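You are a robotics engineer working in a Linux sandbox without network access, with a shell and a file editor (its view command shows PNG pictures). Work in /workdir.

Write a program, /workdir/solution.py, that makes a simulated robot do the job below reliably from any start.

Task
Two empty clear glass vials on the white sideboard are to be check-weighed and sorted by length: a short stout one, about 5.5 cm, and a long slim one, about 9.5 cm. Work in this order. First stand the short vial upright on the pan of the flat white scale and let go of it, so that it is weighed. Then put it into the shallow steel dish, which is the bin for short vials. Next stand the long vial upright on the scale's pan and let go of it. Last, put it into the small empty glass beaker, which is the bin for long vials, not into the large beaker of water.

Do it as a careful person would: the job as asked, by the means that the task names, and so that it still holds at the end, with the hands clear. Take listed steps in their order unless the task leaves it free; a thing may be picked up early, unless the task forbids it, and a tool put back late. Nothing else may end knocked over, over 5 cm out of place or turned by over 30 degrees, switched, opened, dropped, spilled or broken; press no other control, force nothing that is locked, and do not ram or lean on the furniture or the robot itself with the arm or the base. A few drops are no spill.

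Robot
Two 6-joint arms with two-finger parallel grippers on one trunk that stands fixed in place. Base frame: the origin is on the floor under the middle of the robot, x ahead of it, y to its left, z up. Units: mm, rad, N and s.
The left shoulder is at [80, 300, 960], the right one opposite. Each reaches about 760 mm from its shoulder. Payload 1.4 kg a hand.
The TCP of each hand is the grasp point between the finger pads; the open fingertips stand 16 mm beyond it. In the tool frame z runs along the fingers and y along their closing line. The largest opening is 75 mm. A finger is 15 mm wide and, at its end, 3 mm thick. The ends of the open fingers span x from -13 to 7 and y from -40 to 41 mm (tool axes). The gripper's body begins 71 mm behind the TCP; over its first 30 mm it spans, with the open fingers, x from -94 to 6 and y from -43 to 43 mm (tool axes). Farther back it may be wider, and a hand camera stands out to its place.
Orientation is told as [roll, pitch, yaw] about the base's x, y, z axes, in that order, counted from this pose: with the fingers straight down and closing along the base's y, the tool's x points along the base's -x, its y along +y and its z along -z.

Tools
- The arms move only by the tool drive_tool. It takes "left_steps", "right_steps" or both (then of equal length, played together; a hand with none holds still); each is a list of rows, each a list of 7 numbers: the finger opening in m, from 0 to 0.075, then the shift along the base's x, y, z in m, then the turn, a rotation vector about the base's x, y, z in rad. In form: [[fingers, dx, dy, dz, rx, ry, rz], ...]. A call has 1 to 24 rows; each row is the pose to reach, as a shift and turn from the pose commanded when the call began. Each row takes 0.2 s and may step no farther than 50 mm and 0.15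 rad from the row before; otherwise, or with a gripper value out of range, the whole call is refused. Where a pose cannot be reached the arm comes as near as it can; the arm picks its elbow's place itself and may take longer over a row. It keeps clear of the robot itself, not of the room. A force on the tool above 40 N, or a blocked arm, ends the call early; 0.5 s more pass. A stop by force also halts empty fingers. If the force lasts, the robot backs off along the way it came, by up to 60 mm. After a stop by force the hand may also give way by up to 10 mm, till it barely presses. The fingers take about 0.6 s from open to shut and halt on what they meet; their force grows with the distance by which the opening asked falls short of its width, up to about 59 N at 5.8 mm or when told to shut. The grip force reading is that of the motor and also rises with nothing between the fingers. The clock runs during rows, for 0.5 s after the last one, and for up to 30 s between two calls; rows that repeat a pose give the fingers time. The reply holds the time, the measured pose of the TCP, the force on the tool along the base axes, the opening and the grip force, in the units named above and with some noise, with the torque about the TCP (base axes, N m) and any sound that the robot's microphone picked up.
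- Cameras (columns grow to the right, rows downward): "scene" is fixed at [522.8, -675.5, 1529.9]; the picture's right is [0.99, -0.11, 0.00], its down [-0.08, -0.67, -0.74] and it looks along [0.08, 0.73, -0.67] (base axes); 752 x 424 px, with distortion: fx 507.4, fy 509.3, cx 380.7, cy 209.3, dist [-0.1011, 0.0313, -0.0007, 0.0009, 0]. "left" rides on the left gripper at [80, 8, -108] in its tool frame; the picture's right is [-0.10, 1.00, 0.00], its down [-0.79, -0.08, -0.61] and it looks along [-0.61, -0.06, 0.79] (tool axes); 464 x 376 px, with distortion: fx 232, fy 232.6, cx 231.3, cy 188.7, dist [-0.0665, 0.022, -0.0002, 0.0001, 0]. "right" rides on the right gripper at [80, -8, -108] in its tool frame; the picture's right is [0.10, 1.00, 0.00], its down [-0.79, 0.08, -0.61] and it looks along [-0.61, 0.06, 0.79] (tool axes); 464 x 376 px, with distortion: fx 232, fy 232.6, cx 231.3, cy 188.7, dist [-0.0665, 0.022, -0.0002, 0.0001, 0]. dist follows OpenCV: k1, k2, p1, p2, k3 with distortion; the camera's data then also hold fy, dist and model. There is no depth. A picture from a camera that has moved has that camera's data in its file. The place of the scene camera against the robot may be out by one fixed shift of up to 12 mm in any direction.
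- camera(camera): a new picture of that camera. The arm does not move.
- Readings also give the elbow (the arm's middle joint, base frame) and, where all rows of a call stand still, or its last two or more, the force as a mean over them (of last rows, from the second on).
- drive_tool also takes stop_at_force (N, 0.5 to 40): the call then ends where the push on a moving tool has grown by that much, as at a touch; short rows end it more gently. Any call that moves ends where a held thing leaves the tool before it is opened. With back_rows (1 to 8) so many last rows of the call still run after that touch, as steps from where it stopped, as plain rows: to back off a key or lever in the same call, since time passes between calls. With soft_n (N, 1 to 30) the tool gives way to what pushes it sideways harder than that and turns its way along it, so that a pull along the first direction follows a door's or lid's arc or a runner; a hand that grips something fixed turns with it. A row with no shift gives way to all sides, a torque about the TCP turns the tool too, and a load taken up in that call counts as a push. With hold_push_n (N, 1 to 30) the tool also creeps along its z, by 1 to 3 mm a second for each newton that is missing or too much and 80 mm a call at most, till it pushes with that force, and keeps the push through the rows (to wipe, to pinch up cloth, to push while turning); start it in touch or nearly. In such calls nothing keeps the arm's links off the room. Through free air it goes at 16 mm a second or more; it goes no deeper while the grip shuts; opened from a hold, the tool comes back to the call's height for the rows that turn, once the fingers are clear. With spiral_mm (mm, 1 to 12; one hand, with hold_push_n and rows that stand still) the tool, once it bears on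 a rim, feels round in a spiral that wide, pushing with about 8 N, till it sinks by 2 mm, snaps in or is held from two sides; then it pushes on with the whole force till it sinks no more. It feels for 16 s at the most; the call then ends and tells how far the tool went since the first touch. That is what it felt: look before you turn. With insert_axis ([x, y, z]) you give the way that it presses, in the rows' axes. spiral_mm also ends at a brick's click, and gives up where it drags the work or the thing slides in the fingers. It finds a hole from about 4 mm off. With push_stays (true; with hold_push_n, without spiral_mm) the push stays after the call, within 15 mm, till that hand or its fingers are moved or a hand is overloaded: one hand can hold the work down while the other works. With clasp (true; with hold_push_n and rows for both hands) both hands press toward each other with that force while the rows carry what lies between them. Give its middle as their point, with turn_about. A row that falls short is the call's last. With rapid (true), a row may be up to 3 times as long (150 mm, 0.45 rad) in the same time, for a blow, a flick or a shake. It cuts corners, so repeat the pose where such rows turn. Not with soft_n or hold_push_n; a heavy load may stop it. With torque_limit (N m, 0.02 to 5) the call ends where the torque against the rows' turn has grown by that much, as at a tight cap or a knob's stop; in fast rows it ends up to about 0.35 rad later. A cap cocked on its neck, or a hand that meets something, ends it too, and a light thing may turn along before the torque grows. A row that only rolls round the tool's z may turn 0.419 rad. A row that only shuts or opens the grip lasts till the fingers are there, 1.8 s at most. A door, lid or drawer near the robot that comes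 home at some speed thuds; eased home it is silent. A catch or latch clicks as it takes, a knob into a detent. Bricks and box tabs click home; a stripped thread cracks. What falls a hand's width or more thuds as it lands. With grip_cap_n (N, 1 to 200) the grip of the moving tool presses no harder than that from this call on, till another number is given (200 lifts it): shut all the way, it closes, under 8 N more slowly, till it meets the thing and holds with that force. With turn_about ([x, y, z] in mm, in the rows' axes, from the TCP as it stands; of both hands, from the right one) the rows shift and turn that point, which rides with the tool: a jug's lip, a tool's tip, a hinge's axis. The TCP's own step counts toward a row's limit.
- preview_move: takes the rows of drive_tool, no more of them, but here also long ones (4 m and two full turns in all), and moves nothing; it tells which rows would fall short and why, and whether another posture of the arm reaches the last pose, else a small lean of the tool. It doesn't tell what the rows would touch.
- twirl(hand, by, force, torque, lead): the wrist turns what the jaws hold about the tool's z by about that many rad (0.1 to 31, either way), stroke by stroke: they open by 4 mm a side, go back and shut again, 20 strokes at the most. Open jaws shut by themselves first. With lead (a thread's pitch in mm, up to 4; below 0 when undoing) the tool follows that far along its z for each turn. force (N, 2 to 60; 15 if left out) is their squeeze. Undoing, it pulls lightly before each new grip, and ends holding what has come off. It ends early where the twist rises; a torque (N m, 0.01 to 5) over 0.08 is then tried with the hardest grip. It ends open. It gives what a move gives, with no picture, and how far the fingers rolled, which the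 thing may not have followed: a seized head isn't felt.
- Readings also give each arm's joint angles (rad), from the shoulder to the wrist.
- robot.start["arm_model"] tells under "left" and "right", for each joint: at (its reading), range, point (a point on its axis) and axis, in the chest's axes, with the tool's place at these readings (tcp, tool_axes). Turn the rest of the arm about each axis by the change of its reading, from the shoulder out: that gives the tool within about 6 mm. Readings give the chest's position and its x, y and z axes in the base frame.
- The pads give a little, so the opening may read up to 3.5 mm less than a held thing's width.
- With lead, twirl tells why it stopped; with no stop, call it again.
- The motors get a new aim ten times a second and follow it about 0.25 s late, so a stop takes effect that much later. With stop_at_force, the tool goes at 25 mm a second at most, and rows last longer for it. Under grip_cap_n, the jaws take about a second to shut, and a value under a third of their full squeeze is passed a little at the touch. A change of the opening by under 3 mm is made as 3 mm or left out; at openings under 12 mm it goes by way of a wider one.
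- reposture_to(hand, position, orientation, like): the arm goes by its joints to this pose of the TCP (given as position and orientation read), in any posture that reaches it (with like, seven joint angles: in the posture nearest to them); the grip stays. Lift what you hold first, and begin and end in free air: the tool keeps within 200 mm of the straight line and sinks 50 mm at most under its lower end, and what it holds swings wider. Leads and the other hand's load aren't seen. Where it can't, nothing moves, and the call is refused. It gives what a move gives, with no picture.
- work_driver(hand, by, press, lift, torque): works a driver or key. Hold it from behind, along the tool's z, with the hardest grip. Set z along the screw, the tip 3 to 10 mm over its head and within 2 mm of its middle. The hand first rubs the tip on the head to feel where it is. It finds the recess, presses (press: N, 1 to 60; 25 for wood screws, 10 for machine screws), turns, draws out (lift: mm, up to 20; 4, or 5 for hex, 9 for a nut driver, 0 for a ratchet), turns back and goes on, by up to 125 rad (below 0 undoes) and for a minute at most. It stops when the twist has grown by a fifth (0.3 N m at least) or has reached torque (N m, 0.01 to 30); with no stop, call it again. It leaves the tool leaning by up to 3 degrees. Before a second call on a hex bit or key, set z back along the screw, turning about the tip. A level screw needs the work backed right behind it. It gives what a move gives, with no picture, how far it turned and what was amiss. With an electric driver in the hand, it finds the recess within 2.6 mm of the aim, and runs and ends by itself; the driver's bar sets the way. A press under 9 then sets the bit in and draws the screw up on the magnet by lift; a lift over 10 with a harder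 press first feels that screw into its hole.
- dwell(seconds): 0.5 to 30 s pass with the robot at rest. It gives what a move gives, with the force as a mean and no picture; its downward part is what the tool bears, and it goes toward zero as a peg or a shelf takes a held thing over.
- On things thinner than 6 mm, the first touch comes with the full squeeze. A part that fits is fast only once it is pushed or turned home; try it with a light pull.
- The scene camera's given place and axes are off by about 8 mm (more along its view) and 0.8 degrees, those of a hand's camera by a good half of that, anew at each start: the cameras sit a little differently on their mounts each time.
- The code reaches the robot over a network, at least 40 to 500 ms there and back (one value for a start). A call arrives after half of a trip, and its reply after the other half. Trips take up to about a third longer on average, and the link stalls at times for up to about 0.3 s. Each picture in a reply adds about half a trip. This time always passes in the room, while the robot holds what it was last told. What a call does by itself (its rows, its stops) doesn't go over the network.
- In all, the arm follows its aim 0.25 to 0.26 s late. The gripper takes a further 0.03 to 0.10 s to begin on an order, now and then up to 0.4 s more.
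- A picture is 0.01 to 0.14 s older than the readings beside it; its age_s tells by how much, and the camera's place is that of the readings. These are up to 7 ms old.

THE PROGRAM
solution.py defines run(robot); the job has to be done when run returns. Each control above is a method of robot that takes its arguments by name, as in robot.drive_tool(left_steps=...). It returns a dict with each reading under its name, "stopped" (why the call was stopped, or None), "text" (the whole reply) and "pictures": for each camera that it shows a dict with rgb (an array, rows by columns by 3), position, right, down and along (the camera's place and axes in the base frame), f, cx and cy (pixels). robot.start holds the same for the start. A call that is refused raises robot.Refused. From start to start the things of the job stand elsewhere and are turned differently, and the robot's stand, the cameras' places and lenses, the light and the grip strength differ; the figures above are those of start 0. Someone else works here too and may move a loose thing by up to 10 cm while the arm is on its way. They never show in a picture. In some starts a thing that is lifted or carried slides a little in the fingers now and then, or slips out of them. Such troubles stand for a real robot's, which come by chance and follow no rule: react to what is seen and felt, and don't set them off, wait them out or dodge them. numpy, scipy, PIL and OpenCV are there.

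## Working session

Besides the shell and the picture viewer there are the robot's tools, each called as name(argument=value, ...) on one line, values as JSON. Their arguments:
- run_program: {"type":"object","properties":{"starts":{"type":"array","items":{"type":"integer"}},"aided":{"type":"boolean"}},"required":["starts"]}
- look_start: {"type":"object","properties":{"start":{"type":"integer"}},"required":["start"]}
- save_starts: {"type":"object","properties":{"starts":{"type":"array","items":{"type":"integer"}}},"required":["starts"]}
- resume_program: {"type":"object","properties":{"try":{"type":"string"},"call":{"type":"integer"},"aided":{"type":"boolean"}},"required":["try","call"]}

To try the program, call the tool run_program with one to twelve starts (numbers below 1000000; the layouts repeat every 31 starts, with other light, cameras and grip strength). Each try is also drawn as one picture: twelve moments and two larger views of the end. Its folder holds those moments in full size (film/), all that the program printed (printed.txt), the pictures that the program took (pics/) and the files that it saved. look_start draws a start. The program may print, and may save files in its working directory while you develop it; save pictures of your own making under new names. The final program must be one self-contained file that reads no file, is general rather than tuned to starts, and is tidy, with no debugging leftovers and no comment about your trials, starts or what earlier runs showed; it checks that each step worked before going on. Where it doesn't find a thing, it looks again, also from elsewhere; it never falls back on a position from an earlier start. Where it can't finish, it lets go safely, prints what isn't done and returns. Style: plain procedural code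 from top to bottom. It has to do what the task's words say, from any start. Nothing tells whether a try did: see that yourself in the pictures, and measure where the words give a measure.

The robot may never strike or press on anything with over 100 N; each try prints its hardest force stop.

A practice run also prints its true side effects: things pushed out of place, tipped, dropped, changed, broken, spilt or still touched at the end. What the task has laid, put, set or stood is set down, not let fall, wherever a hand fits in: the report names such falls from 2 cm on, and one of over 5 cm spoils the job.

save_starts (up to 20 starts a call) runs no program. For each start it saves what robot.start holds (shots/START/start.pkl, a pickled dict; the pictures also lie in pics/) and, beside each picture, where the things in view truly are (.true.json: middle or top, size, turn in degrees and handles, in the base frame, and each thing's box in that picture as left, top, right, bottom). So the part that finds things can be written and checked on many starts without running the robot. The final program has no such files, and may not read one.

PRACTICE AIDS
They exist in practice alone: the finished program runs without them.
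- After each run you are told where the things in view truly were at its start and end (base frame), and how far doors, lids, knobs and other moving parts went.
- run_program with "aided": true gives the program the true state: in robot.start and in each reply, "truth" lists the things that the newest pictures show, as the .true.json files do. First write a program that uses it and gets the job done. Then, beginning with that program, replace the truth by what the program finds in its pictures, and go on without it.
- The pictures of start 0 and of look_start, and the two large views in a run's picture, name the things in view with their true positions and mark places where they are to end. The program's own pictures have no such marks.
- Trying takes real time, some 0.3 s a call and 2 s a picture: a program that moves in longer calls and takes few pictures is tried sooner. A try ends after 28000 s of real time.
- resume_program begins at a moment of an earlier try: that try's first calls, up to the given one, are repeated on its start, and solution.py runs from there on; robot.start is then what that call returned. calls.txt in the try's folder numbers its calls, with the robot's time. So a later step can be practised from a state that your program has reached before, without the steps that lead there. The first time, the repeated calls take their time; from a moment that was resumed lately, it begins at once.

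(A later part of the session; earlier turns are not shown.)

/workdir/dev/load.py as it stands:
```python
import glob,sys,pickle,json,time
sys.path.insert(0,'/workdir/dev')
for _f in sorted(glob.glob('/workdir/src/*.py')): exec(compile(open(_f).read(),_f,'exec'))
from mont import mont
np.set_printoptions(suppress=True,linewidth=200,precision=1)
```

```bash
cd /workdir && wc -l src/*.py && python3 dev/rep.py 1 runs/013_start51 runs/013_start44
```

```text
   60 src/00_head.py
  184 src/10_arm.py
   82 src/20_cam.py
  302 src/30_find.py
  113 src/35_cal.py
  305 src/40_plan.py
  364 src/50_job.py
 1410 total
== 013_start51 FAIL t90/90 331 calls NO:hover NO:set_down let_go close_on let_go stand_up dish3 dish2 dish6 close_on r0/1 stand_up r0/1 NO:hover NO:set_down let_go close_on let_go stand_up NO:hover NO:set_down let_go close_on let_go stand_up close_on r0/3 stand_up r0/1 NO:hover NO:set_down let_go stand_up NO:transfer
   35 hover scale -> None  err(ahead,side,up) [-50.8 -43.2  98.6] tilt est 32 true 90 foot 800
   35 set_down scale -> False  
   37 let_go  -> None  
   43 find_vial short vial -> 0.33  err [ 2.2 -4.3] tilt 90 LYING at [587. 104.] 90°
   47 find_vial short vial -> 0.28  err [ 5.2 -1.8] tilt 90 LYING at [590. 106.] 85°
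   56   short vial shifts [5. 2. 0.] tilt 90->90 in stand_up/close_on/set_fingers
   58 close_on left short vial -> {hand=left width=20.8 pitch=-0.86 foot=[-15.6  -0.   17.8]}  
   58 plan_laying [501.  57. 814.] 
   66 let_go  -> None  
   66 stand_up short vial -> True 2s 
   73 find_vial short vial -> 0.31  err [3.8 0.5] tilt 90 LYING at [506.  67.] 75°
   77   dish shifts [ 3. -1.  0.] tilt 0->0 in stand_up/feel_down/move
   79   dish shifts [ 2. -1.  0.] tilt 0->0 in stand_up/feel_down/nudge
   82   short vial shifts [18. -5.  0.] tilt 90->90 in stand_up/close_on/set_fingers
   82   dish shifts [-6.  0.  0.] tilt 0->0 in stand_up/close_on/set_fingers
   84 close_on left short vial -> {hand=left width=20.0 pitch=0.89 foot=[ 7.   0.  33.6]}  
   98 release short vial foot 818->818 tilt 1->0
   100 stand_up short vial -> True  
   106 find_vial short vial -> 0.4  err [4.3 1.7] tilt 0 upright
   112   short vial shifts [-2.  5.  1.] tilt 0->0 in take/close_on/set_fingers
   127 release short vial foot 818->818 tilt 1->0
   149 hover dish -> None  err(ahead,side,up) [-69.1 -18.9 109.5] tilt est 31 true 90 foot 800
   149 set_down dish -> False  
   151 let_go  -> None  
   154 find_vial short vial -> 0.28  err [-31.9 128.3] tilt 90 LYING at [588. 234.] -115°
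   166 close_on right long vial -> {hand=right width=17.5 pitch=2.17 foot=[ 51.9   0.  -22.9]}  
   166 plan_laying [ 502. -330.  814.] 
   172 feel_down right -> True  err(ahead,side,up) [ -5.7   1.  -38. ] tilt est 92 true 7 foot 800
   174   long vial shifts [-1. -8. -1.] tilt 9->0 in stand_up/let_go/back_off/move
   174 let_go  -> None  
   174 stand_up long vial -> True  
   181 find_vial long vial -> 0.5  err [ 1.4 -1.1] tilt 0 upright
   194 hover scale -> None  err(ahead,side,up) [ 47.8  16.5 117.3] tilt est 31 true 90 foot 800
   194 set_down scale -> False  
   196 let_go  -> None  
   202 find_vial long vial -> 0.24  err [151.  60.] tilt 90 LYING at [ 678. -165.] 180°
   206 find_vial long vial -> 0.13  err [141.5  63. ] tilt 90 LYING at [ 668. -162.] 0°
   221 find_vial long vial -> 0.36 46s err [ 4.6 -3. ] tilt 90 LYING at [ 532. -228.] -160°
   225 find_vial long vial -> 0.29  err [1.6 1. ] tilt 90 LYING at [ 529. -224.] 20°
   234 close_on right long vial -> {hand=right width=17.2 pitch=2.14 foot=[ 45.2  -0.  -22.1]}  
   234 plan_laying [ 502. -330.  814.] 
   243 let_go  -> None  
   243 stand_up long vial -> True  
   250 find_vial long vial -> 0.36  err [-1.1  2.6] tilt 90 LYING at [ 503. -333.] -90°
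   259 close_on right long vial -> {hand=right width=17.2 pitch=0.95 foot=[42.3  0.  37. ]}  
   271 release long vial foot 818->818 tilt 3->0
   273 stand_up long vial -> True  
   280 find_vial long vial -> 0.41  err [ 2.9 -1.8] tilt 0 upright
   299 release long vial foot 818->818 tilt 1->0
   320 hover beaker -> None  err(ahead,side,up) [ 97.8  -3.8 132.6] tilt est 33 true 90 foot 800
   320 set_down beaker -> False  
   323 let_go  -> None  
   330 find_vial long vial -> 0.22  err [144.7  31.7] tilt 90 LYING at [ 686. -162.] 180°
   330 stand_up long vial -> False  
   330 transfer long vial beaker -> False 3s 
== 013_start44 FAIL t90/0 412 calls NO:hover NO:set_down let_go r0/1 NO:hover NO:set_down let_go close_on let_go stand_up NO:hover NO:set_down let_go beaker4 beaker3 close_on let_go stand_up close_on stand_up close_on stand_up close_on r0/1 stand_up r0/2 NO:hover NO:set_down let_go close_on let_go stand_up close_on stand_up close_on stand_up close_on stand_up close_on r0/2 stand_up r10/1
   35 hover scale -> None  err(ahead,side,up) [ -6.6 -19.   59. ] tilt est 31 true 0 foot 818
   35 set_down scale -> False  
   37 let_go  -> None  
   43 find_vial short vial -> 0.3  err [-0.3 -4.7] tilt 0 upright
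   64 release short vial foot 818->818 tilt 1->0
   72 relocate short vial -> True  err [ 1.8 -9. ] score 0.35
   72 spot left short vial -> True  err [ 1.8 -9. ]
   74 sight short vial -> ([2.1 2.2 0. ] 0.2)  err [ 1.8 -9. ]
   87 hover dish -> None  err(ahead,side,up) [ 63.2  11.4 102. ] tilt est 33 true 90 foot 800
   87 set_down dish -> False  
   90 let_go  -> None  
   93 find_vial short vial -> 0.37  err [112.3  77.7] tilt 90 LYING at [675. 180.] 60°
   106 close_on right long vial -> {hand=right width=17.2 pitch=2.16 foot=[ 50.1  -0.  -21.2]}  
   106 plan_laying [ 499. -330.  814.] 
   112 feel_down right -> True  err(ahead,side,up) [  0.5   0.2 -31.9] tilt est 92 true 2 foot 800
   113   long vial shifts [3. 1. 0.] tilt 2->2 in stand_up/let_go/back_off/set_fingers
   114 let_go  -> None  
   114 stand_up long vial -> True  
   121 find_vial long vial -> 0.43  err [0.5 0.2] tilt 0 upright
   135 hover scale -> None  err(ahead,side,up) [-47.8   2.4 115.5] tilt est 32 true 90 foot 800
   135 set_down scale -> False  
   137 let_go  -> None  
   143 find_vial long vial -> 0.28  err [-3.9  1.6] tilt 90 LYING at [ 602. -206.] 10°
   144   beaker shifts [ 4. -1.  0.] tilt 0->0 in stand_up/travel/move
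   145   beaker shifts [3. 0. 0.] tilt 0->0 in stand_up/feel_down/move
   150   long vial shifts [ 0. -4.  0.] tilt 90->90 in stand_up/close_on/set_fingers
   152 close_on right long vial -> {hand=right width=17.2 pitch=2.28 foot=[ 20.5  -0.  -12.5]}  
   152 plan_laying [ 499. -304.  814.] 
   160 let_go  -> None  
   160 stand_up long vial -> True  
   166 find_vial long vial -> 0.33  err [-107.   -92.2] tilt 90 upright
   170 find_vial long vial -> 0.35  err [ 2.5 -0.2] tilt 90 LYING at [ 502. -329.] -95°
   174 find_vial long vial -> 0.36  err [-0.   3.8] tilt 90 LYING at [ 500. -325.] -90°
   182 close_on right long vial -> None  
   184 stand_up long vial -> True  
   191 find_vial long vial -> 0.33  err [-0.   3.8] tilt 90 LYING at [ 500. -325.] 90°
   198   long vial shifts [4. 0. 0.] tilt 90->90 in stand_up/close_on/set_fingers
   198 close_on right long vial -> None  
   200 stand_up long vial -> True  
   206 find_vial long vial -> 0.32  err [-1.   0.8] tilt 90 LYING at [ 500. -328.] -85°
   213   long vial shifts [-5.  0.  0.] tilt 90->90 in stand_up/close_on/set_fingers
   215 close_on right long vial -> {hand=right width=17.2 pitch=0.83 foot=[33.6  0.  45.9]}  
   228 release long vial foot 818->818 tilt 1->0
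   230 stand_up long vial -> True  
   237 find_vial long vial -> 0.37  err [5.7 4.2] tilt 0 upright
   256 release long vial foot 818->818 tilt 2->0
   277 hover beaker -> None  err(ahead,side,up) [ 49.9 -11.7 117.8] tilt est 32 true 90 foot 818
   277 set_down beaker -> False  
   279 let_go  -> None  
   286 find_vial long vial -> 0.23  err [3.8 3.4] tilt 90 LYING at [ 603. -105.] 180°
   295 close_on right long vial -> {hand=right width=17.2 pitch=-0.79 foot=[-29.8  -0.   34.7]}  
   295 plan_laying [ 499. -480.  814.] 
   303 let_go  -> None  
   303 stand_up long vial -> True  
   310 find_vial long vial -> 0.35  err [ 0.2 -0.5] tilt 90 LYING at [ 497. -473.] 90°
   317 close_on right long vial -> None  
   319 stand_up long vial -> True  
   326 find_vial long vial -> 0.32  err [ 0.2 -0.5] tilt 90 LYING at [ 497. -473.] 90°
   333   long vial shifts [ 3. -1.  0.] tilt 90->90 in stand_up/close_on/set_fingers
   333 close_on right long vial -> None  
   335 stand_up long vial -> True  
   342 find_vial long vial -> 0.29  err [ 2.7 -1. ] tilt 90 LYING at [ 503. -474.] 90°
   349   long vial shifts [14. -1.  0.] tilt 90->90 in stand_up/close_on/set_fingers
   349 close_on right long vial -> None  
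   351 stand_up long vial -> True  
   358 find_vial long vial -> 0.32  err [ 0.2 -0. ] tilt 90 LYING at [ 513. -474.] 85°
   365   long vial shifts [ 4. -1.  0.] tilt 90->90 in stand_up/close_on/set_fingers
   367 close_on right long vial -> {hand=right width=16.6 pitch=0.74 foot=[23.4  0.  55. ]}  
   380 release long vial foot 818->818 tilt 2->0
   382 stand_up long vial -> True  
   390 find_vial long vial -> 0.37  err [5.7 4.6] tilt 0 upright
   403 update_grip  -> None  err(ahead,side,up) [ 9.1  1.4 -0.7] tilt est 0 true 1 foot 896
   403 update_lean  -> None  err(ahead,side,up) [ 9.1  1.4 -0.7] tilt est 1 true 1 foot 896
   403 relocate beaker -> True  err [  2.6 -17.5] score 0.68
   403 hover beaker -> [ 625.1 -254.   812.     0.     0.1   34.     2.7]  err(ahead,side,up) [ 9.1  1.4 -0.7] tilt est 1 true 1 foot 896
   406 lower_into_beaker right -> True  err(ahead,side,up) [ 6.6  2.3 -0.7] tilt est 1 true 1 foot 813 vial-beaker [-6.9  1.5]
   407   long vial shifts [  0.   0. -10.] tilt 1->1 in set_down/back_off/set_fingers
   407 release long vial foot 813->803 tilt 1->1
```

```bash
cd /workdir && cat src/50_job.py
```

```text
# ---------------------------------------------------------------- looking round

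def park(job, hand):
    goal = raised_pose(hand, -10 * DEG, 340, 1020, 23 * DEG)
    if np.linalg.norm(true_pose(job, hand)[0] - goal[0]) > 25:
        travel(job, hand, goal)


def survey(job, hand, turn=0):
    """Views of the sideboard from high up, the first one with the fingers wide open."""
    views = []
    for opening, inward, radius, height, pitch in ((WIDE_OPEN, 4, 370, 1090, 23), (3, 30, 370, 1090, 23),
                                                   (3, 16, 420, 1040, 16)):
        job.arms[hand].opening = opening
        poses = [raised_pose(hand, (inward + turn) * DEG, radius, height, (pitch + more) * DEG) for more in (0, 4, 8, 12)]
        travel(job, hand, max(poses, key=lambda pose: min(solve(job, hand, *pose)[1], 12)))
        views.append(look(job, hand))
    park(job, hand)
    return views


def take_stock(job):
    """Calibrate the arms and find the things on the sideboard.  Gives the names of those that are missing."""
    first = {hand: make_view(job, hand, job.robot.start["pictures"][hand]) for hand in HANDS}
    for hand in HANDS:
        move(job, hand, [(true_pose(job, hand)[0] + [-20, 0, 70], tool_axes(0.1, 0.0))], 40)
        park(job, hand)
    views = []
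    for turn in (0, 9, -9):
        for hand in HANDS:
            views += survey(job, hand, turn)
            job.arms[hand].mount = calibrate_mount([first[hand], views[-3]])
        job.things = {}
        if calibrate(job, views):
            views = [placed(view, view.arm.offsets) for view in views]
            for name in list(SHAPES)[1:]:
                find(job, views, name)
        missing = {name for step in STEPS for name in step} - job.things.keys()
        if not missing:
            break
    return missing


def look_down_on(job, hand, name, yaw):
    """A view of a thing from close by and above, taken along a yaw."""
    x, y, turn = job.things[name]
    if name in VIALS:
        point, distance = foot_of(job, name) + VIALS[name].length / 2 * UP, 220
    else:
        point, distance = np.r_[x, y, (TABLE_Z + SHAPES[name][3]) / 2] - 50 * (name == "scale") * heading(turn), 240
    travel(job, hand, viewpoint(job, hand, point, yaw, distance, 42 * DEG))
    return look(job, hand)


def spot(job, hand, name):
    """Fix a thing's place from close by; if it is gone, look from elsewhere.  Tells whether it was found."""
    for attempt, veer in enumerate(np.array([0, 20, -20, 0, 20]) * DEG):
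        last = job.things[name]
        if relocate(job, [look_down_on(job, hand, name, bearing(arm_foot(hand), last) + veer)], name):
            if np.linalg.norm((job.things[name] - last)[:2]) < 20:
                return True
        elif attempt % 2:
            park(job, hand)
            views = [view for each in HANDS if not job.arms[each].held for view in survey(job, each, 4 * attempt)]
            find(job, views, name)
    return False


def examine(job, hand, name):
    """After a mishap, find a vial again from two sides, standing or lying.  Tells whether it was found."""
    everywhere, overview = grid(job.front + np.arange(0, TABLE_DEPTH - 15, 4), spread(700, 4), [0]), []
    for _ in range(6):
        last = job.things[name] * [1, 1, 0]
        views = [look_down_on(job, hand, name, bearing(arm_foot(hand), last) + veer) for veer in (-25 * DEG, 25 * DEG)]
        if find_vial(job, views, name, last + grid(spread(120, 4), spread(120, 4), [0])) > looks(name).sure:
            if np.linalg.norm((job.things[name] - last)[:2]) < 60:
                return True
        else:
            park(job, hand)
            overview = overview or survey(job, "left") + survey(job, "right")
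            everywhere = everywhere[np.linalg.norm(everywhere - last, axis=1) > 50]
            find_vial(job, overview, name, everywhere)
    return False


# ---------------------------------------------------------------- taking a vial

def back_off(job, hand, stance):
    """Open the fingers, first only a little, then take the hand up and back."""
    arm = job.arms[hand]
    arm.held = None
    set_fingers(job, hand, min(stance[5], max(job.reading[hand + "_grip_width"], 20) + 10))
    arm.opening = stance[5]
    position, axes = true_pose(job, hand)
    above = position + (LIFT if stance[5] > 40 else 42) * UP
    for _ in range(3):
        if move(job, hand, [(above, axes), (above - STAND_OFF * heading(stance[4]), axes)], 15):
            break


def close_on(job, hand, name, foot, up):
    """Shut the fingers on a vial and lift it.  Gives how it is held, or None if they did not meet it."""
    width = set_fingers(job, hand, 0, 3, grip_cap_n=GRIP_FORCE)
    if job.reading["stopped"] or not VIALS[name].width - 1.6 < width < 2 * VIALS[name].width:
        return None
    position, axes = true_pose(job, hand)
    held = SimpleNamespace(name=name, hand=hand, width=width, pitch=np.arctan2(-up @ axes[:, 0], -up @ axes[:, 2]),
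                           foot=(foot - position) @ axes * [1, 0, 1], shoulder=VIALS[name].shoulder)
    held.first_foot = held.foot @ upright_in_tool(held.pitch)
    held.shoulder = measure_shoulder(job, held, look(job, hand), 6) - held.first_foot
    job.arms[hand].held, job.lying = held, set()
    del job.things[name]
    move(job, hand, [(position + LIFT * UP, axes)], 12)
    return held


def take(job, plan, faintest):
    """Take a standing vial.  Gives how it is held, or None if that did not work.

    The hand gives up on its way in where the vial shows less clearly than 'faintest'.
    """
    hand, name, stance, arm = plan.hand, plan.name, plan.stance, job.arms[plan.hand]
    arm.opening = stance[5]
    position, axes = stance_pose(stance, plan.pitch, plan.foot)
    if not travel(job, hand, (position + way_back(stance), axes), 30):
        return None
    for between_fingers in (False, True):
        aside, score = sight(job, look(job, hand), name)
        if score < faintest:
            if between_fingers:
                back_off(job, hand, stance)
            return None
        if score > looks(name).sure:
            position, job.things[name] = position + aside, job.things[name] + aside
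        if np.linalg.norm(position - true_pose(job, hand)[0]) > 3:
            move(job, hand, [(position, axes)], 15)
    if np.linalg.norm(settle(job, hand, position)) > 9 or not close_on(job, hand, name, foot_of(job, name), UP):
        back_off(job, hand, stance)
    return arm.held


# ---------------------------------------------------------------- setting a vial down

def held_foot(job, held):
    position, axes = true_pose(job, held.hand)
    return position + axes @ held.foot


def update_grip(job, held):
    """Measure how far the vial has slid down in the fingers."""
    up = upright_in_tool(held.pitch)
    height = measure_shoulder(job, held, look(job, held.hand), 30) - held.shoulder
    held.foot = held.foot + (height - held.foot @ up) * up


def update_lean(job, held, view):
    """Measure from the side how the vial has turned in the fingers, taking its middle to have stayed."""
    middle = held.foot + VIALS[held.name].length / 2 * upright_in_tool(held.pitch)
    held.pitch = measure_lean(job, held, view)
    held.foot = middle - VIALS[held.name].length / 2 * upright_in_tool(held.pitch)


def bin_moved(job, view, target):
    """Whether a bin has left its place, in a view from the side that tells its distance only roughly.

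    A bin that does not show at all is taken to have moved the first time, and to be hidden after that.
    """
    last = job.things[target]
    if not relocate(job, [view], target):
        job.missed.append(target)
        return job.missed.count(target) == 1
    along, across, _ = (job.things[target] - last) * [1, 1, 0] @ spin(bearing(view.eye, last) * UP)
    if abs(along) > 12 + 0.07 * np.linalg.norm((last - view.eye)[:2]) or abs(across) > 15:
        return True
    job.things[target] = last
    return False


def hover(job, held, target, onward):
    """Bring the vial above its target while the other hand watches from the side.  Gives the stance there."""
    hand, watcher = held.hand, OTHER[held.hand]
    job.arms[watcher].opening = 3
    for _ in range(5):
        stance, cost = plan_setting(job, held, target, onward)
        if cost > IMPOSSIBLE and target != "scale":
            return None
        position, axes = stance_pose(stance, held.pitch, held.foot)
        if not travel(job, hand, (position + way_out(stance, target), axes), 20):
            return None
        point = (held_foot(job, held) + stance[:3]) / 2 + 15 * UP
        travel(job, watcher, viewpoint(job, watcher, point, stance[4] + SIDE[hand] * 80 * DEG, 220, 24 * DEG))
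        beside = look(job, watcher)
        if lost_hold(job, hand):
            return None
        pitch, foot = held.pitch, held.foot
        update_grip(job, held)
        update_lean(job, held, beside)
        if target != "scale" and bin_moved(job, beside, target):
            park(job, watcher)
            return None
        if abs(held.pitch - pitch) < 0.35 * VIALS[held.name].tipping and abs((held.foot - foot) @ tool_plane(pitch)[1]) < 8:
            return stance
    return None


def feel_down(job, hand, position, axes):
    """Lower the tool to a pose and on in small steps, until the vial bears on what is under it."""
    move(job, hand, [(position + 7 * UP, axes)], 10)
    heights = [true_pose(job, hand)[0][2]]
    while len(heights) < 16 and not lost_hold(job, hand):
        nudge(job, hand, -3 * UP)
        heights.append(true_pose(job, hand)[0][2])
        steps = int(np.interp(heights[-1] - position[2], [-3, 9], [2, 4]))
        if len(heights) > steps and heights[-1 - steps] - heights[-1] < 0.6 * steps:
            return True
    return False


def lower_into_beaker(job, hand, stance, position, axes):
    """Take the vial's foot through the beaker's mouth and on down.  Tells whether nothing was in its way."""
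    at_rim = position + (BEAKER_RIM_Z - stance[2]) / way_up(stance)[2] * way_up(stance)
    for goal in (at_rim + 9 * way_up(stance), at_rim - 16 * way_up(stance), position + UP):
        move(job, hand, [(goal, axes)], 10)
        if lost_hold(job, hand) or settle(job, hand, goal)[2] < -7:
            return False
    return True


def set_down(job, held, target, onward):
    """Set the held vial down at a target and let go of it.  Tells whether that was done."""
    hand = held.hand
    for attempts_left in (2, 1, 0):
        stance = hover(job, held, target, onward)
        if stance is None:
            return False
        position, axes = stance_pose(stance, held.pitch, held.foot)
        if target == "beaker":
            down = lower_into_beaker(job, hand, stance, position, axes)
        else:
            down = feel_down(job, hand, position, axes)
        if lost_hold(job, hand):
            return False
        if down and target == "scale" and attempts_left:
            lean = measure_lean(job, held, look(job, OTHER[hand])) - held.pitch
            down = abs(stance[3] - lean) < 0.6 * VIALS[held.name].tipping
        if down:
            job.things[held.name] = held_foot(job, held) * [1, 1, 0]
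            back_off(job, hand, stance)
            return True
        move(job, hand, [(position + way_out(stance, target), axes)], 12)
    return False


def let_go(job, held):
    """Lower the vial onto what is under it, open the hand and note where the vial has to be sought."""
    (position, axes), foot = true_pose(job, held.hand), held_foot(job, held)
    if not lost_hold(job, held.hand):
        feel_down(job, held.hand, position + (floor_at(job, foot) + VIALS[held.name].width / 2 - foot[2]) * UP, axes)
    job.things[held.name] = position * [1, 1, 0]
    back_off(job, held.hand, level_stance(axes))


def level_stance(axes):
    """A stance that faces like the tool, for backing off from a vial that may be lying."""
    return np.r_[np.zeros(4), np.arctan2(-axes[0, 1], axes[1, 1]), 40]


def stand_up(job, name, onward):
    """Stand a lying vial on the scale or, if no hand can upend it there, lay it where one can.

    Tells whether a hand can reach it at all.
    """
    place = job.things[name]
    costs = np.array([upending_costs(job, hand, name, place[None])[0] for hand in HANDS])
    upending = costs.min() < 45
    grips = lying_grips(name, upending)
    if not upending:
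        costs = np.array([lying_costs(job, hand, name, place[None], grips)[0] for hand in HANDS])
    if costs.min() > IMPOSSIBLE:
        return False
    hand, grip = HANDS[costs.min(1).argmin()], grips[costs.min(0).argmin()]
    park(job, OTHER[hand])
    position, axes = lying_pose(job, name, place, grip)
    job.arms[hand].opening = ASTRIDE
    if not travel(job, hand, (position + 40 * UP, axes), 25):
        return True
    settle(job, hand, position + 40 * UP)
    feel_down(job, hand, position, axes)
    up = heading(place[2]) if upending else np.cos(np.pi * round(grip[0] / np.pi)) * heading(place[2] + grip[0])
    held = close_on(job, hand, name, position - 4 * UP - grip[2] * up, up)
    if not held:
        back_off(job, hand, level_stance(axes))
    elif upending and not lost_hold(job, hand) and set_down(job, held, "scale", onward):
        park(job, hand)
    else:
        if not upending and not lost_hold(job, hand):
            position, axes = plan_laying(job, hand, name, np.r_[np.pi * round(grip[0] / np.pi), grip[1:]])
            travel(job, hand, (position + LIFT * UP, axes), 20)
        let_go(job, held)
    return True


# ---------------------------------------------------------------- the job

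def is_at(job, hand, name, target):
    """Look whether a vial stands on the scale, or is in its bin."""
    if target != "scale":
        return in_bin(job, look_down_on(job, hand, target, bearing(arm_foot(hand), job.things[target])), name, target)
    job.robot.dwell(seconds=1.5)
    if sight(job, look(job, hand), name)[1] > looks(name).sure:
        return True
    return examine(job, hand, name) and not job.lying and floor_at(job, job.things[name]) == PAN_Z


def transfer(job, name, target):
    """Take a vial to a target and check that it is there; try again where that fails."""
    onward = onward_costs(job, name, target)
    for attempt in range(10):
        hand = plan_transfer(job, name, target, HANDS, onward).hand
        park(job, OTHER[hand])
        job.arms[hand].opening = 3
        if not spot(job, hand, target):
            return False
        if attempt and target != "scale" and in_bin(job, look(job, hand), name, target):
            return True
        if (attempt or not spot(job, hand, name)) and not examine(job, hand, name):
            return False
        if job.lying:
            if not stand_up(job, name, onward):
                return False
            continue
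        plan = plan_transfer(job, name, target, [hand], onward)
        held = take(job, plan, 0.08 if attempt else 0.16) if plan.cost < IMPOSSIBLE else None
        if not held:
            continue
        if not lost_hold(job, hand):
            update_grip(job, held)
            if set_down(job, held, target, onward):
                if is_at(job, hand, name, target):
                    return True
                continue
        if lost_hold(job, hand) or not set_down(job, held, "scale", onward):
            let_go(job, held)
    return False


def run(robot):
    job = SimpleNamespace(robot=robot, reading=robot.start, arms={}, things={}, lying=set(), missed=[], front=FRONT_NEAREST)
    for hand in HANDS:
        job.arms[hand] = SimpleNamespace(hand=hand, first_joints=read_joints(job, hand), offsets=JOINT_SAG,
                                         mount=np.zeros(3), aim=read_pose(job, hand), way=np.zeros(6),
                                         opening=WIDE_OPEN, held=None)
    missing = take_stock(job)
    steps = list(STEPS)
    while steps and not missing and transfer(job, *steps[0]):
        steps.pop(0)
    for hand in HANDS:
        park(job, hand)
    if missing:
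        print("Not found:", ", ".join(sorted(missing)))
    for name, target in steps:
        print(f"Not done: {name} to the {target}")
    if not steps:
        print("Done: both vials are weighed and sorted.")
```

```bash
cd /workdir && cat src/00_head.py src/30_find.py
```

```text
"""Check-weigh two glass vials and sort them by length.

The hand cameras survey the sideboard, which also calibrates each hand.  Every vial is then taken
from the side, stood on the scale, let go, taken again and set into its bin.  Lengths are in mm and
angles in rad; places are in the base frame unless a comment says otherwise.
"""
import re
from types import SimpleNamespace

import cv2
import numpy as np
from scipy import ndimage
from scipy.optimize import least_squares
from scipy.spatial.transform import Rotation

DEG = np.pi / 180
UP = np.array([0.0, 0.0, 1.0])
HANDS = ("left", "right")
OTHER = {"left": "right", "right": "left"}
SIDE = {"left": 1, "right": -1}

# The furniture and the things on it.
TABLE_Z, TABLE_DEPTH = 800.0, 412.0
FRONT_NEAREST, FRONT_FARTHEST = 400.0, 620.0  # the range in which the sideboard's front edge is sought
PAN_Z, PAN_AHEAD = 818.0, 18.0
DISH_FLOOR_Z, DISH_RIM_Z = 804.0, 822.0
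BEAKER_FLOOR_Z, BEAKER_RIM_Z, BEAKER_RADIUS = 803.0, 872.0, 25.5
VIALS = {
    "short vial": SimpleNamespace(width=21.0, shoulder=45.0, length=55.0, tipping=21 * DEG, grips=(27.0, 32.0, 37.0)),
    "long vial": SimpleNamespace(width=18.0, shoulder=85.5, length=94.0, tipping=10.5 * DEG, grips=(57.0, 70.0)),
}
STEPS = (("short vial", "scale"), ("short vial", "dish"), ("long vial", "scale"), ("long vial", "beaker"))
# Upright prisms that the hands keep clear of: half length, half width, rounding, top.
SHAPES = {
    "scale": (92, 67, 18, PAN_Z + 2),
    "cleaner": (66, 90, 12, 925),
    "bottle": (0, 0, 31, 927),
    "second bottle": (0, 0, 31, 927),
    "dish": (70, 50, 0, DISH_RIM_Z),
    "beaker": (0, 0, 30, BEAKER_RIM_Z),
    "long vial": (0, 0, 13, TABLE_Z + 94),
    "short vial": (0, 0, 15, TABLE_Z + 55),
}
CLUTTER = {"bottle", "second bottle"}  # against these, clear glass is hard to make out

# The arm.
SHOULDER_Z, UPPER_ARM, FOREARM, ELBOW_BEND, WRIST_LINK = 960.0, 264.0, 252.2, 0.2402, 73.9
WRIST_IN_TOOL = np.array([-43.5, 0.0, -166.5])
JOINT_LOW = np.array([-2.5, -1.53, 0.03, -1.53, -1.53, -2.05])
JOINT_HIGH = np.array([2.5, 2.05, 3.05, 1.53, 1.53, 2.05])
JOINT_SAG = np.array([0.0, 0.75, 1.0, 0.0, 0.0, 0.0]) * DEG  # how far the joints usually lie from their readings
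JOINT_SCATTER = np.array([0.6, 0.4, 0.5, 3.5, 3.5, 3.5]) * DEG
FINGERS_DOWN = np.diag([-1.0, 1.0, -1.0])
CAMERA_LEVEL = 52.4 * DEG  # the pitch at which a hand camera looks level
WIDE_OPEN, NARROW_OPEN = 75.0, 52.0
ASTRIDE = 60.0  # the opening over a lying vial
GRIP_FORCE = 25
STAND_OFF = 55.0
LIFT = 26.0  # how far a carried vial's foot stays above what it is taken from or brought to
IMPOSSIBLE = 100.0
# ---------------------------------------------------------------- finding things by their outlines

def outline(rows, image, soft=None, calm=0.5, blunt=1.0):
    """An outline whose inside is lower in one of a view's images by 'soft' or more, and whose outside is calm.

    A row holds a point, its outward normal and its weight.  'blunt' widens the tolerance.
    """
    rows = np.array(rows, np.float32)
    return SimpleNamespace(points=rows[:, :3], normals=rows[:, 3:6], weights=rows[:, 6] / rows[:, 6].sum(),
                           image=image, soft=soft, calm=calm, blunt=blunt)


def rectangle_rows(half_length, half_width, height, count, x=0.0):
    shares = np.linspace(-0.8, 0.8, count)
    return [row for side in (-1, 1) for share in shares
            for row in ([x + side * half_length, share * half_width, height, side, 0, 0, 1],
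                        [x + share * half_length, side * half_width, height, 0, side, 0, 1])]


def side_rows(radius, heights, weight=1.0):
    return [[0, side * radius, height, 0, side, 0, weight] for side in (-1, 1) for height in heights]


def end_rows(radius, height, shares, way, weight=1.0):
    """Points on the upper (way 1) or the lower (way -1) arc of a column's silhouette."""
    return [[way * radius * np.sqrt(1 - share ** 2), side * share * radius, height, 0.6 * way, 0, 0.8 * way, weight]
            for side in (-1, 1) for share in shares]


def column_rows(radius, bottom, top):
    return (side_rows(radius, np.linspace(bottom + 3, top - 3, 7))
            + end_rows(radius, top, (0.2, 0.6), 1) + end_rows(radius, bottom, (0.2, 0.6), -1))


def vial_rows(vial, radius):
    return (side_rows(radius, np.linspace(8, vial.shoulder - 2, 8), 1.25)
            + end_rows(radius, vial.shoulder + 1, (0.7, 0.88), 1, 1.5) + end_rows(radius, 1, (0.45,), -1, 0.5)
            + side_rows(5, vial.length - np.array([0, 3])) + end_rows(5, vial.length + 1, (0.4,), 1, 1.5))


def looks(name, close=False):
    """How a thing looks: its cues, each a list of outlines of which the best counts.

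    With them come the step of a search for it and the score from which a find is sure.  Heights count from
    what the thing stands on.  The outlines of round things are silhouettes, with x away from the camera.
    """
    if name in VIALS:
        # A square vial is wider when a corner faces the camera.  The room that it refracts makes it busy and warm.
        vial = VIALS[name]
        widths = vial.width * np.array([1.02, 1.2, 1.38] if close else [1.2])
        body = column_rows(0.55 * vial.width, 2, vial.length - 3)
        cues, step, sure = [[outline(vial_rows(vial, width / 2), "light", 0.06) for width in widths],
                            [outline(body, "plainness", 0.012, blunt=2.4)],
                            [outline(body, "greenness", 0.03, blunt=2.4)]], 4, 0.18
    elif name == "scale":
        turns = heading(np.arange(8) * np.pi / 4)
        button = np.c_[[-86, -55, 19.7] + 9.5 * turns, turns, np.ones(8)]
        cues, step, sure = [[outline(rectangle_rows(12, 30, 18.3, 3, -85), "redness", 0.06, 0.3, 1.5)],
                            [outline(button, "light", 0.6, 0.3, 1.5)]], 3, 0.4
    else:
        shape, step, sure = {
            "dish": (outline(rectangle_rows(70, 50, DISH_RIM_Z - TABLE_Z, 6) + rectangle_rows(69, 49, 2, 3), "edges"), 7, 0.55),
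            "beaker": (outline(column_rows(BEAKER_RADIUS, 0, BEAKER_RIM_Z - TABLE_Z), "redness", 0.03, blunt=2), 5, 0.35),
            "bottle": (outline(column_rows(20, 109, 127), "light", 0.8, 0.3), 6, 0.2),
            "cleaner": (outline(rectangle_rows(64, 88, 120, 5), "redness", 0.12, 0.3, 1.3), 7, 0.2),
        }[name.replace("second ", "")]
        cues = [[shape]]
    return SimpleNamespace(cues=cues, step=step, sure=sure, round=name not in ("scale", "dish", "cleaner"))


def match(view, shape, feet, frames, reach):
    """For an outline stood at many places: how clearly it shows, and what share of it is in sight.

    'frames' holds its axes at each place, in rows, and 'reach' the tolerance there in pixels.
    """
    local = shape.points.copy()
    local[:, 0] *= np.sign((view.eye - feet.mean(0)) @ frames[0, 2] - local[:, 2])
    points, normals = feet[:, None] + local @ frames, shape.normals @ frames
    pixels = project(view, points)
    outward = project(view, points + normals) - pixels
    outward *= shape.blunt * reach[:, None, None] / np.maximum(np.linalg.norm(outward, axis=-1, keepdims=True), 1e-6)
    probes = [pixels + steps * outward for steps in (-0.7, 1.0, 2.6)]
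    inside, outside, beyond = (sample(getattr(view, shape.image), probe) for probe in probes)
    seen = (sample(view.free, probes[0]) > 0.99) & (sample(view.free, probes[2]) > 0.99)
    clear = np.tanh((outside - inside) / shape.soft) - shape.calm * np.tanh(abs(beyond - outside) / shape.soft)
    return (clear * seen) @ shape.weights, seen @ shape.weights


def match_edges(view, shape, feet, frames, reach):
    """The same for an outline of straight, level edges, whichever of their sides is the darker one."""
    points = feet[:, None] + shape.points @ frames
    pixels = project(view, points)
    along = project(view, points + np.cross(frames[:1, 2], shape.normals @ frames[0])) - pixels
    along /= np.maximum(np.linalg.norm(along, axis=-1, keepdims=True), 1e-6)
    across = along[..., ::-1] * [-1, 1] * reach[:, None, None]
    twice = along[..., 1] ** 2 - along[..., 0] ** 2, -2 * along[..., 0] * along[..., 1]
    clear = np.max([sum(sample(part, pixels + steps * across) * share for part, share in zip(view.edges, twice))
                    for steps in (-0.5, 0, 0.5)], 0)
    seen = sample(view.free, pixels) > 0.99
    return (clear * seen) @ shape.weights, seen @ shape.weights


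def clarity(view, name, feet, step, yaw=0.0, up=UP):
    """How clearly a thing shows at each of many places a step apart, and what share of it is in sight."""
    thing, rays = looks(name, close=step <= 2), feet - view.eye
    side = np.cross(up, rays if thing.round else np.tile(heading(yaw), (len(feet), 1)))
    side /= np.linalg.norm(side, axis=1, keepdims=True)
    frames = np.float32(np.stack([np.cross(side, up), side, np.tile(up, (len(feet), 1))], 1))
    reach = np.float32(np.maximum(1.3, view.picture["f"] * max(1.4, 0.7 * step) / np.linalg.norm(rays, axis=1)))
    return np.mean([np.max([(match_edges if shape.image == "edges" else match)(view, shape, np.float32(feet), frames, reach)
                            for shape in cue], 0) for cue in thing.cues], 0)


def prism_of(job, name):
    if name in job.lying:
        return np.r_[job.things[name], VIALS[name].length / 2, VIALS[name].width / 2, 2, TABLE_Z + VIALS[name].width]
    return np.r_[job.things[name], SHAPES[name]]


def floor_at(job, points):
    """The height of what a vial would stand on at given places."""
    floors = np.full(np.shape(points)[:-1], TABLE_Z)
    for name, floor in (("scale", PAN_Z), ("dish", DISH_FLOOR_Z), ("beaker", BEAKER_FLOOR_Z)):
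        if name in job.things:
            floors = np.where(outline_gap(points, prism_of(job, name)) < 0, floor, floors)
    return floors


def barred(job, name, feet):
    """Which places a thing cannot stand at, for the other things that are known."""
    taken = np.zeros(len(feet), bool)
    for other in job.things.keys() - {name} - (set() if name in VIALS else VIALS.keys()):
        gap = outline_gap(feet, prism_of(job, other))
        inside = gap < min(SHAPES[name][:2]) + SHAPES[name][2] - 10
        if name in VIALS and other == "dish":
            inside &= gap > -8
        elif name in VIALS and other == "scale":
            inside &= (gap > -8) | ((feet - prism_of(job, other)[:3]) @ heading(job.things[other][2]) < -55)
        taken |= inside
    return taken


def search(job, views, name, xs, ys, yaws=(0.0,)):
    """Where on a grid the views agree best on an upright thing: its x, y and yaw, and how clear it is there."""
    feet = grid(xs, ys, [TABLE_Z])
    if name in VIALS:
        feet[:, 2] = floor_at(job, feet)
    taken, best = barred(job, name, feet), (None, -np.inf)
    for yaw in yaws:
        scores = np.array([clarity(view, name, feet, xs[1] - xs[0], yaw) for view in views])
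        clear = scores[:, 0].reshape(-1, len(xs), len(ys))
        if len(views) > 1:
            clear = (clear + ndimage.maximum_filter(clear, (1, 3, 3))) / 2
        total = np.where(taken, -1, clear.sum(0).ravel() / (0.7 * scores[:, 1].sum(0) + 0.3 * len(views)))
        if total.max() > best[1]:
            best = (np.r_[feet[total.argmax(), :2], yaw], total.max())
    return best


def possible_yaws(name):
    return np.arange(0, 180, 9) * DEG if name == "dish" else (0.0,)


def find(job, views, name):
    """Seek a thing all over the sideboard.  Tells whether it was found."""
    thing = looks(name)
    place, score = search(job, views, name, job.front + np.arange(0, TABLE_DEPTH - 15, thing.step),
                          spread(700, thing.step), possible_yaws(name))
    if score > thing.sure:
        job.things[name] = place
    return score > thing.sure


def pin_down(job, views, name, place):
    """A thing's exact place near a rough one, and how clear it is there."""
    x, y, yaw = place
    return search(job, views, name, x + spread(13.5, 1.5), y + spread(13.5, 1.5),
                  (0.0,) if looks(name).round else yaw + spread(8 * DEG, 2 * DEG))


def relocate(job, views, name):
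    """Seek a thing at and around its last place, as it may have been moved.  Tells whether it was found."""
    thing, last = looks(name), job.things[name]
    around, _ = search(job, views, name, last[0] + spread(125, thing.step), last[1] + spread(125, thing.step),
                       possible_yaws(name))
    place, score = pin_down(job, views, name, last)
    elsewhere, other_score = pin_down(job, views, name, around)
    if other_score > score + 0.05:
        place, score = elsewhere, other_score
    if score > thing.sure:
        job.things[name] = place
    return score > thing.sure


def seek_vial(views, name, middles, ups, step):
    """Of many places of a vial's middle and directions of its axis, the pair that the views agree on best.

    With them comes how clear the vial is there.
    """
    finds = []
    for up in ups:
        clear, seen = np.sum([clarity(view, name, middles - VIALS[name].length / 2 * up, step, up=up)
                              for view in views], 0)
        scores = clear / (0.7 * seen + 0.3 * len(views))
        finds.append((middles[scores.argmax()], up, scores.max()))
    return max(finds, key=lambda find: find[2])


def find_vial(job, views, name, spots):
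    """Seek a vial at spots 4 mm apart, standing or lying, and note where it seems to be.  Gives how clear it is."""
    vial, finds = VIALS[name], []
    spots = spots[~barred(job, name, spots)]
    spots[:, 2] = floor_at(job, spots)
    for height, ups in ((vial.length / 2, [UP]), (vial.width / 2, heading(np.arange(0, 360, 15) * DEG))):
        middle, up, _ = seek_vial(views, name, spots + height * UP, ups, 4)
        finds.append(seek_vial(views, name, middle + grid(spread(6, 1.5), spread(6, 1.5), [0]),
                               spin(np.outer(spread(10 * DEG, 5 * DEG), UP)) @ up, 2))
    lying = finds[1][2] > finds[0][2] + 0.02
    middle, up, score = finds[int(lying)]
    job.things[name] = np.r_[middle[:2], np.arctan2(up[1], up[0]) if lying else 0]
    job.lying = {name} if lying else set()
    return score


def in_bin(job, view, name, target):
    """Whether a view from above shows a vial in its bin, however it stands, leans or lies there."""
    if not relocate(job, [view], target):
        return False
    x, y, yaw = job.things[target]
    if target == "dish":
        spots = [x, y, 0] + grid(spread(60, 4), spread(40, 4), [0]) @ spin(yaw * UP).T
        last, lying = job.things[name], job.lying
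        score = find_vial(job, [view], name, spots)
        if score <= looks(name).sure:
            job.things[name], job.lying = last, lying
    else:
        leans = grid(spread(21 * DEG, 5 * DEG), spread(21 * DEG, 5 * DEG), [0])
        middles = [x, y, BEAKER_FLOOR_Z + VIALS[name].length / 2] + grid(spread(14, 2), spread(14, 2), [0])
        score = seek_vial([view], name, middles, spin(leans) @ UP, 2)[2]
    return score > looks(name).sure


def sight(job, view, name):
    """From a level look at a vial close by: how far it stands aside of its place, and how clear it is there."""
    foot = foot_of(job, name)
    shifts = grid([0], spread(12, 0.75), spread(6, 1.5)) @ spin(bearing(view.eye, foot) * UP).T
    clear, seen = clarity(view, name, foot + shifts, 1)
    scores = clear / (0.7 * seen + 0.3) - 0.0003 * (shifts ** 2).sum(1)
    return shifts[scores.argmax()] * [1, 1, 0], scores.max()


def foot_of(job, name):
    return np.r_[job.things[name][:2], floor_at(job, job.things[name])]


def tool_plane(pitch):
    """The directions ahead and up, in the axes of a tool that is raised by a pitch."""
    return np.array([upright_in_tool(pitch + np.pi / 2), upright_in_tool(pitch)])


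def measure_lean(job, held, view):
    """From a view from the side: the tool's pitch at which the held vial is upright.

    The vial's edges run along and across its axis, so they add up best when the picture is averaged in these
    directions.  The farther the vial has slid in the fingers, the more it may have turned.
    """
    position, axes = true_pose(job, held.hand)
    width, foot = int(VIALS[held.name].width / 0.75), held.foot @ upright_in_tool(held.pitch)
    leans, aheads, heights = spread(40 * DEG, DEG), spread(33, 0.75), np.arange(min(foot, -20) - 6, -4, 0.75)
    planes = np.array([tool_plane(held.pitch + lean) for lean in leans]) @ axes.T
    pixels = project(view, position + grid(aheads, heights) @ planes).reshape(len(leans), len(aheads), -1, 2)
    light = np.where(sample(view.free, pixels) > 0.99, sample(view.light, pixels), np.nan)
    sides, ends = light[:, 2:, 8:] - light[:, :-2, 8:], light[:, 1:-1, 2:28] - light[:, 1:-1, :26]
    if not np.isfinite(sides).any():
        return held.pitch
    soft = 5 * np.nanmedian(abs(sides)) + 0.005
    along = np.nansum(np.tanh(sides / soft), 2) ** 2 / (np.isfinite(sides).sum(2) + 5)
    across = ndimage.uniform_filter1d(np.nan_to_num(np.tanh(ends / soft)), width, axis=1) ** 2
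    strengths = ndimage.uniform_filter1d(along, width + 8, axis=1) + 0.3 * width * across.mean(2)
    belief = 0.5 + 0.5 * np.exp(-(leans / ((8 + 2 * max(held.first_foot - foot - 3, 0)) * DEG)) ** 2)
    return held.pitch + leans[((strengths[:, abs(aheads[1:-1]) < 18].max(1) + 0.5) * belief).argmax()]


def measure_shoulder(job, held, view, lowest):
    """From the hand's own view: how far above the TCP the held vial's shoulder is, at most 'lowest' below its last place.

    It shows between the fingers as a thin dark line, with upright lines below it and nothing above the neck.
    """
    def mean_over(values, start, end):
        return np.roll(ndimage.uniform_filter1d(values, 2 * (end - start) + 1), -start - end)

    position, axes = true_pose(job, held.hand)
    ahead, up = tool_plane(held.pitch)
    heights = np.arange(-32, 70, 0.5)
    points = (held.foot @ ahead) * ahead + heights[:, None, None] * up + spread(8, 0.5)[:, None] * [0, 1, 0]
    strip = sample(view.light, project(view, position + points @ axes.T))
    level, upright = (np.tanh((ndimage.grey_closing(strip, size) - strip) / 0.4)[:, 6:-6].mean(1)
                      for size in ((15, 1), (1, 9)))
    scores = mean_over(level, -1, 1) + 1.5 * mean_over(upright, -12, 8) - 0.7 * mean_over(level + upright, 14, 20)
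    slides = held.foot @ up + held.shoulder - heights
    scores += 0.2 * np.exp(-(slides / 5) ** 2)
    return heights[np.where((slides > -12) & (slides < lowest) & (heights > -18), scores, -np.inf).argmax()]
```

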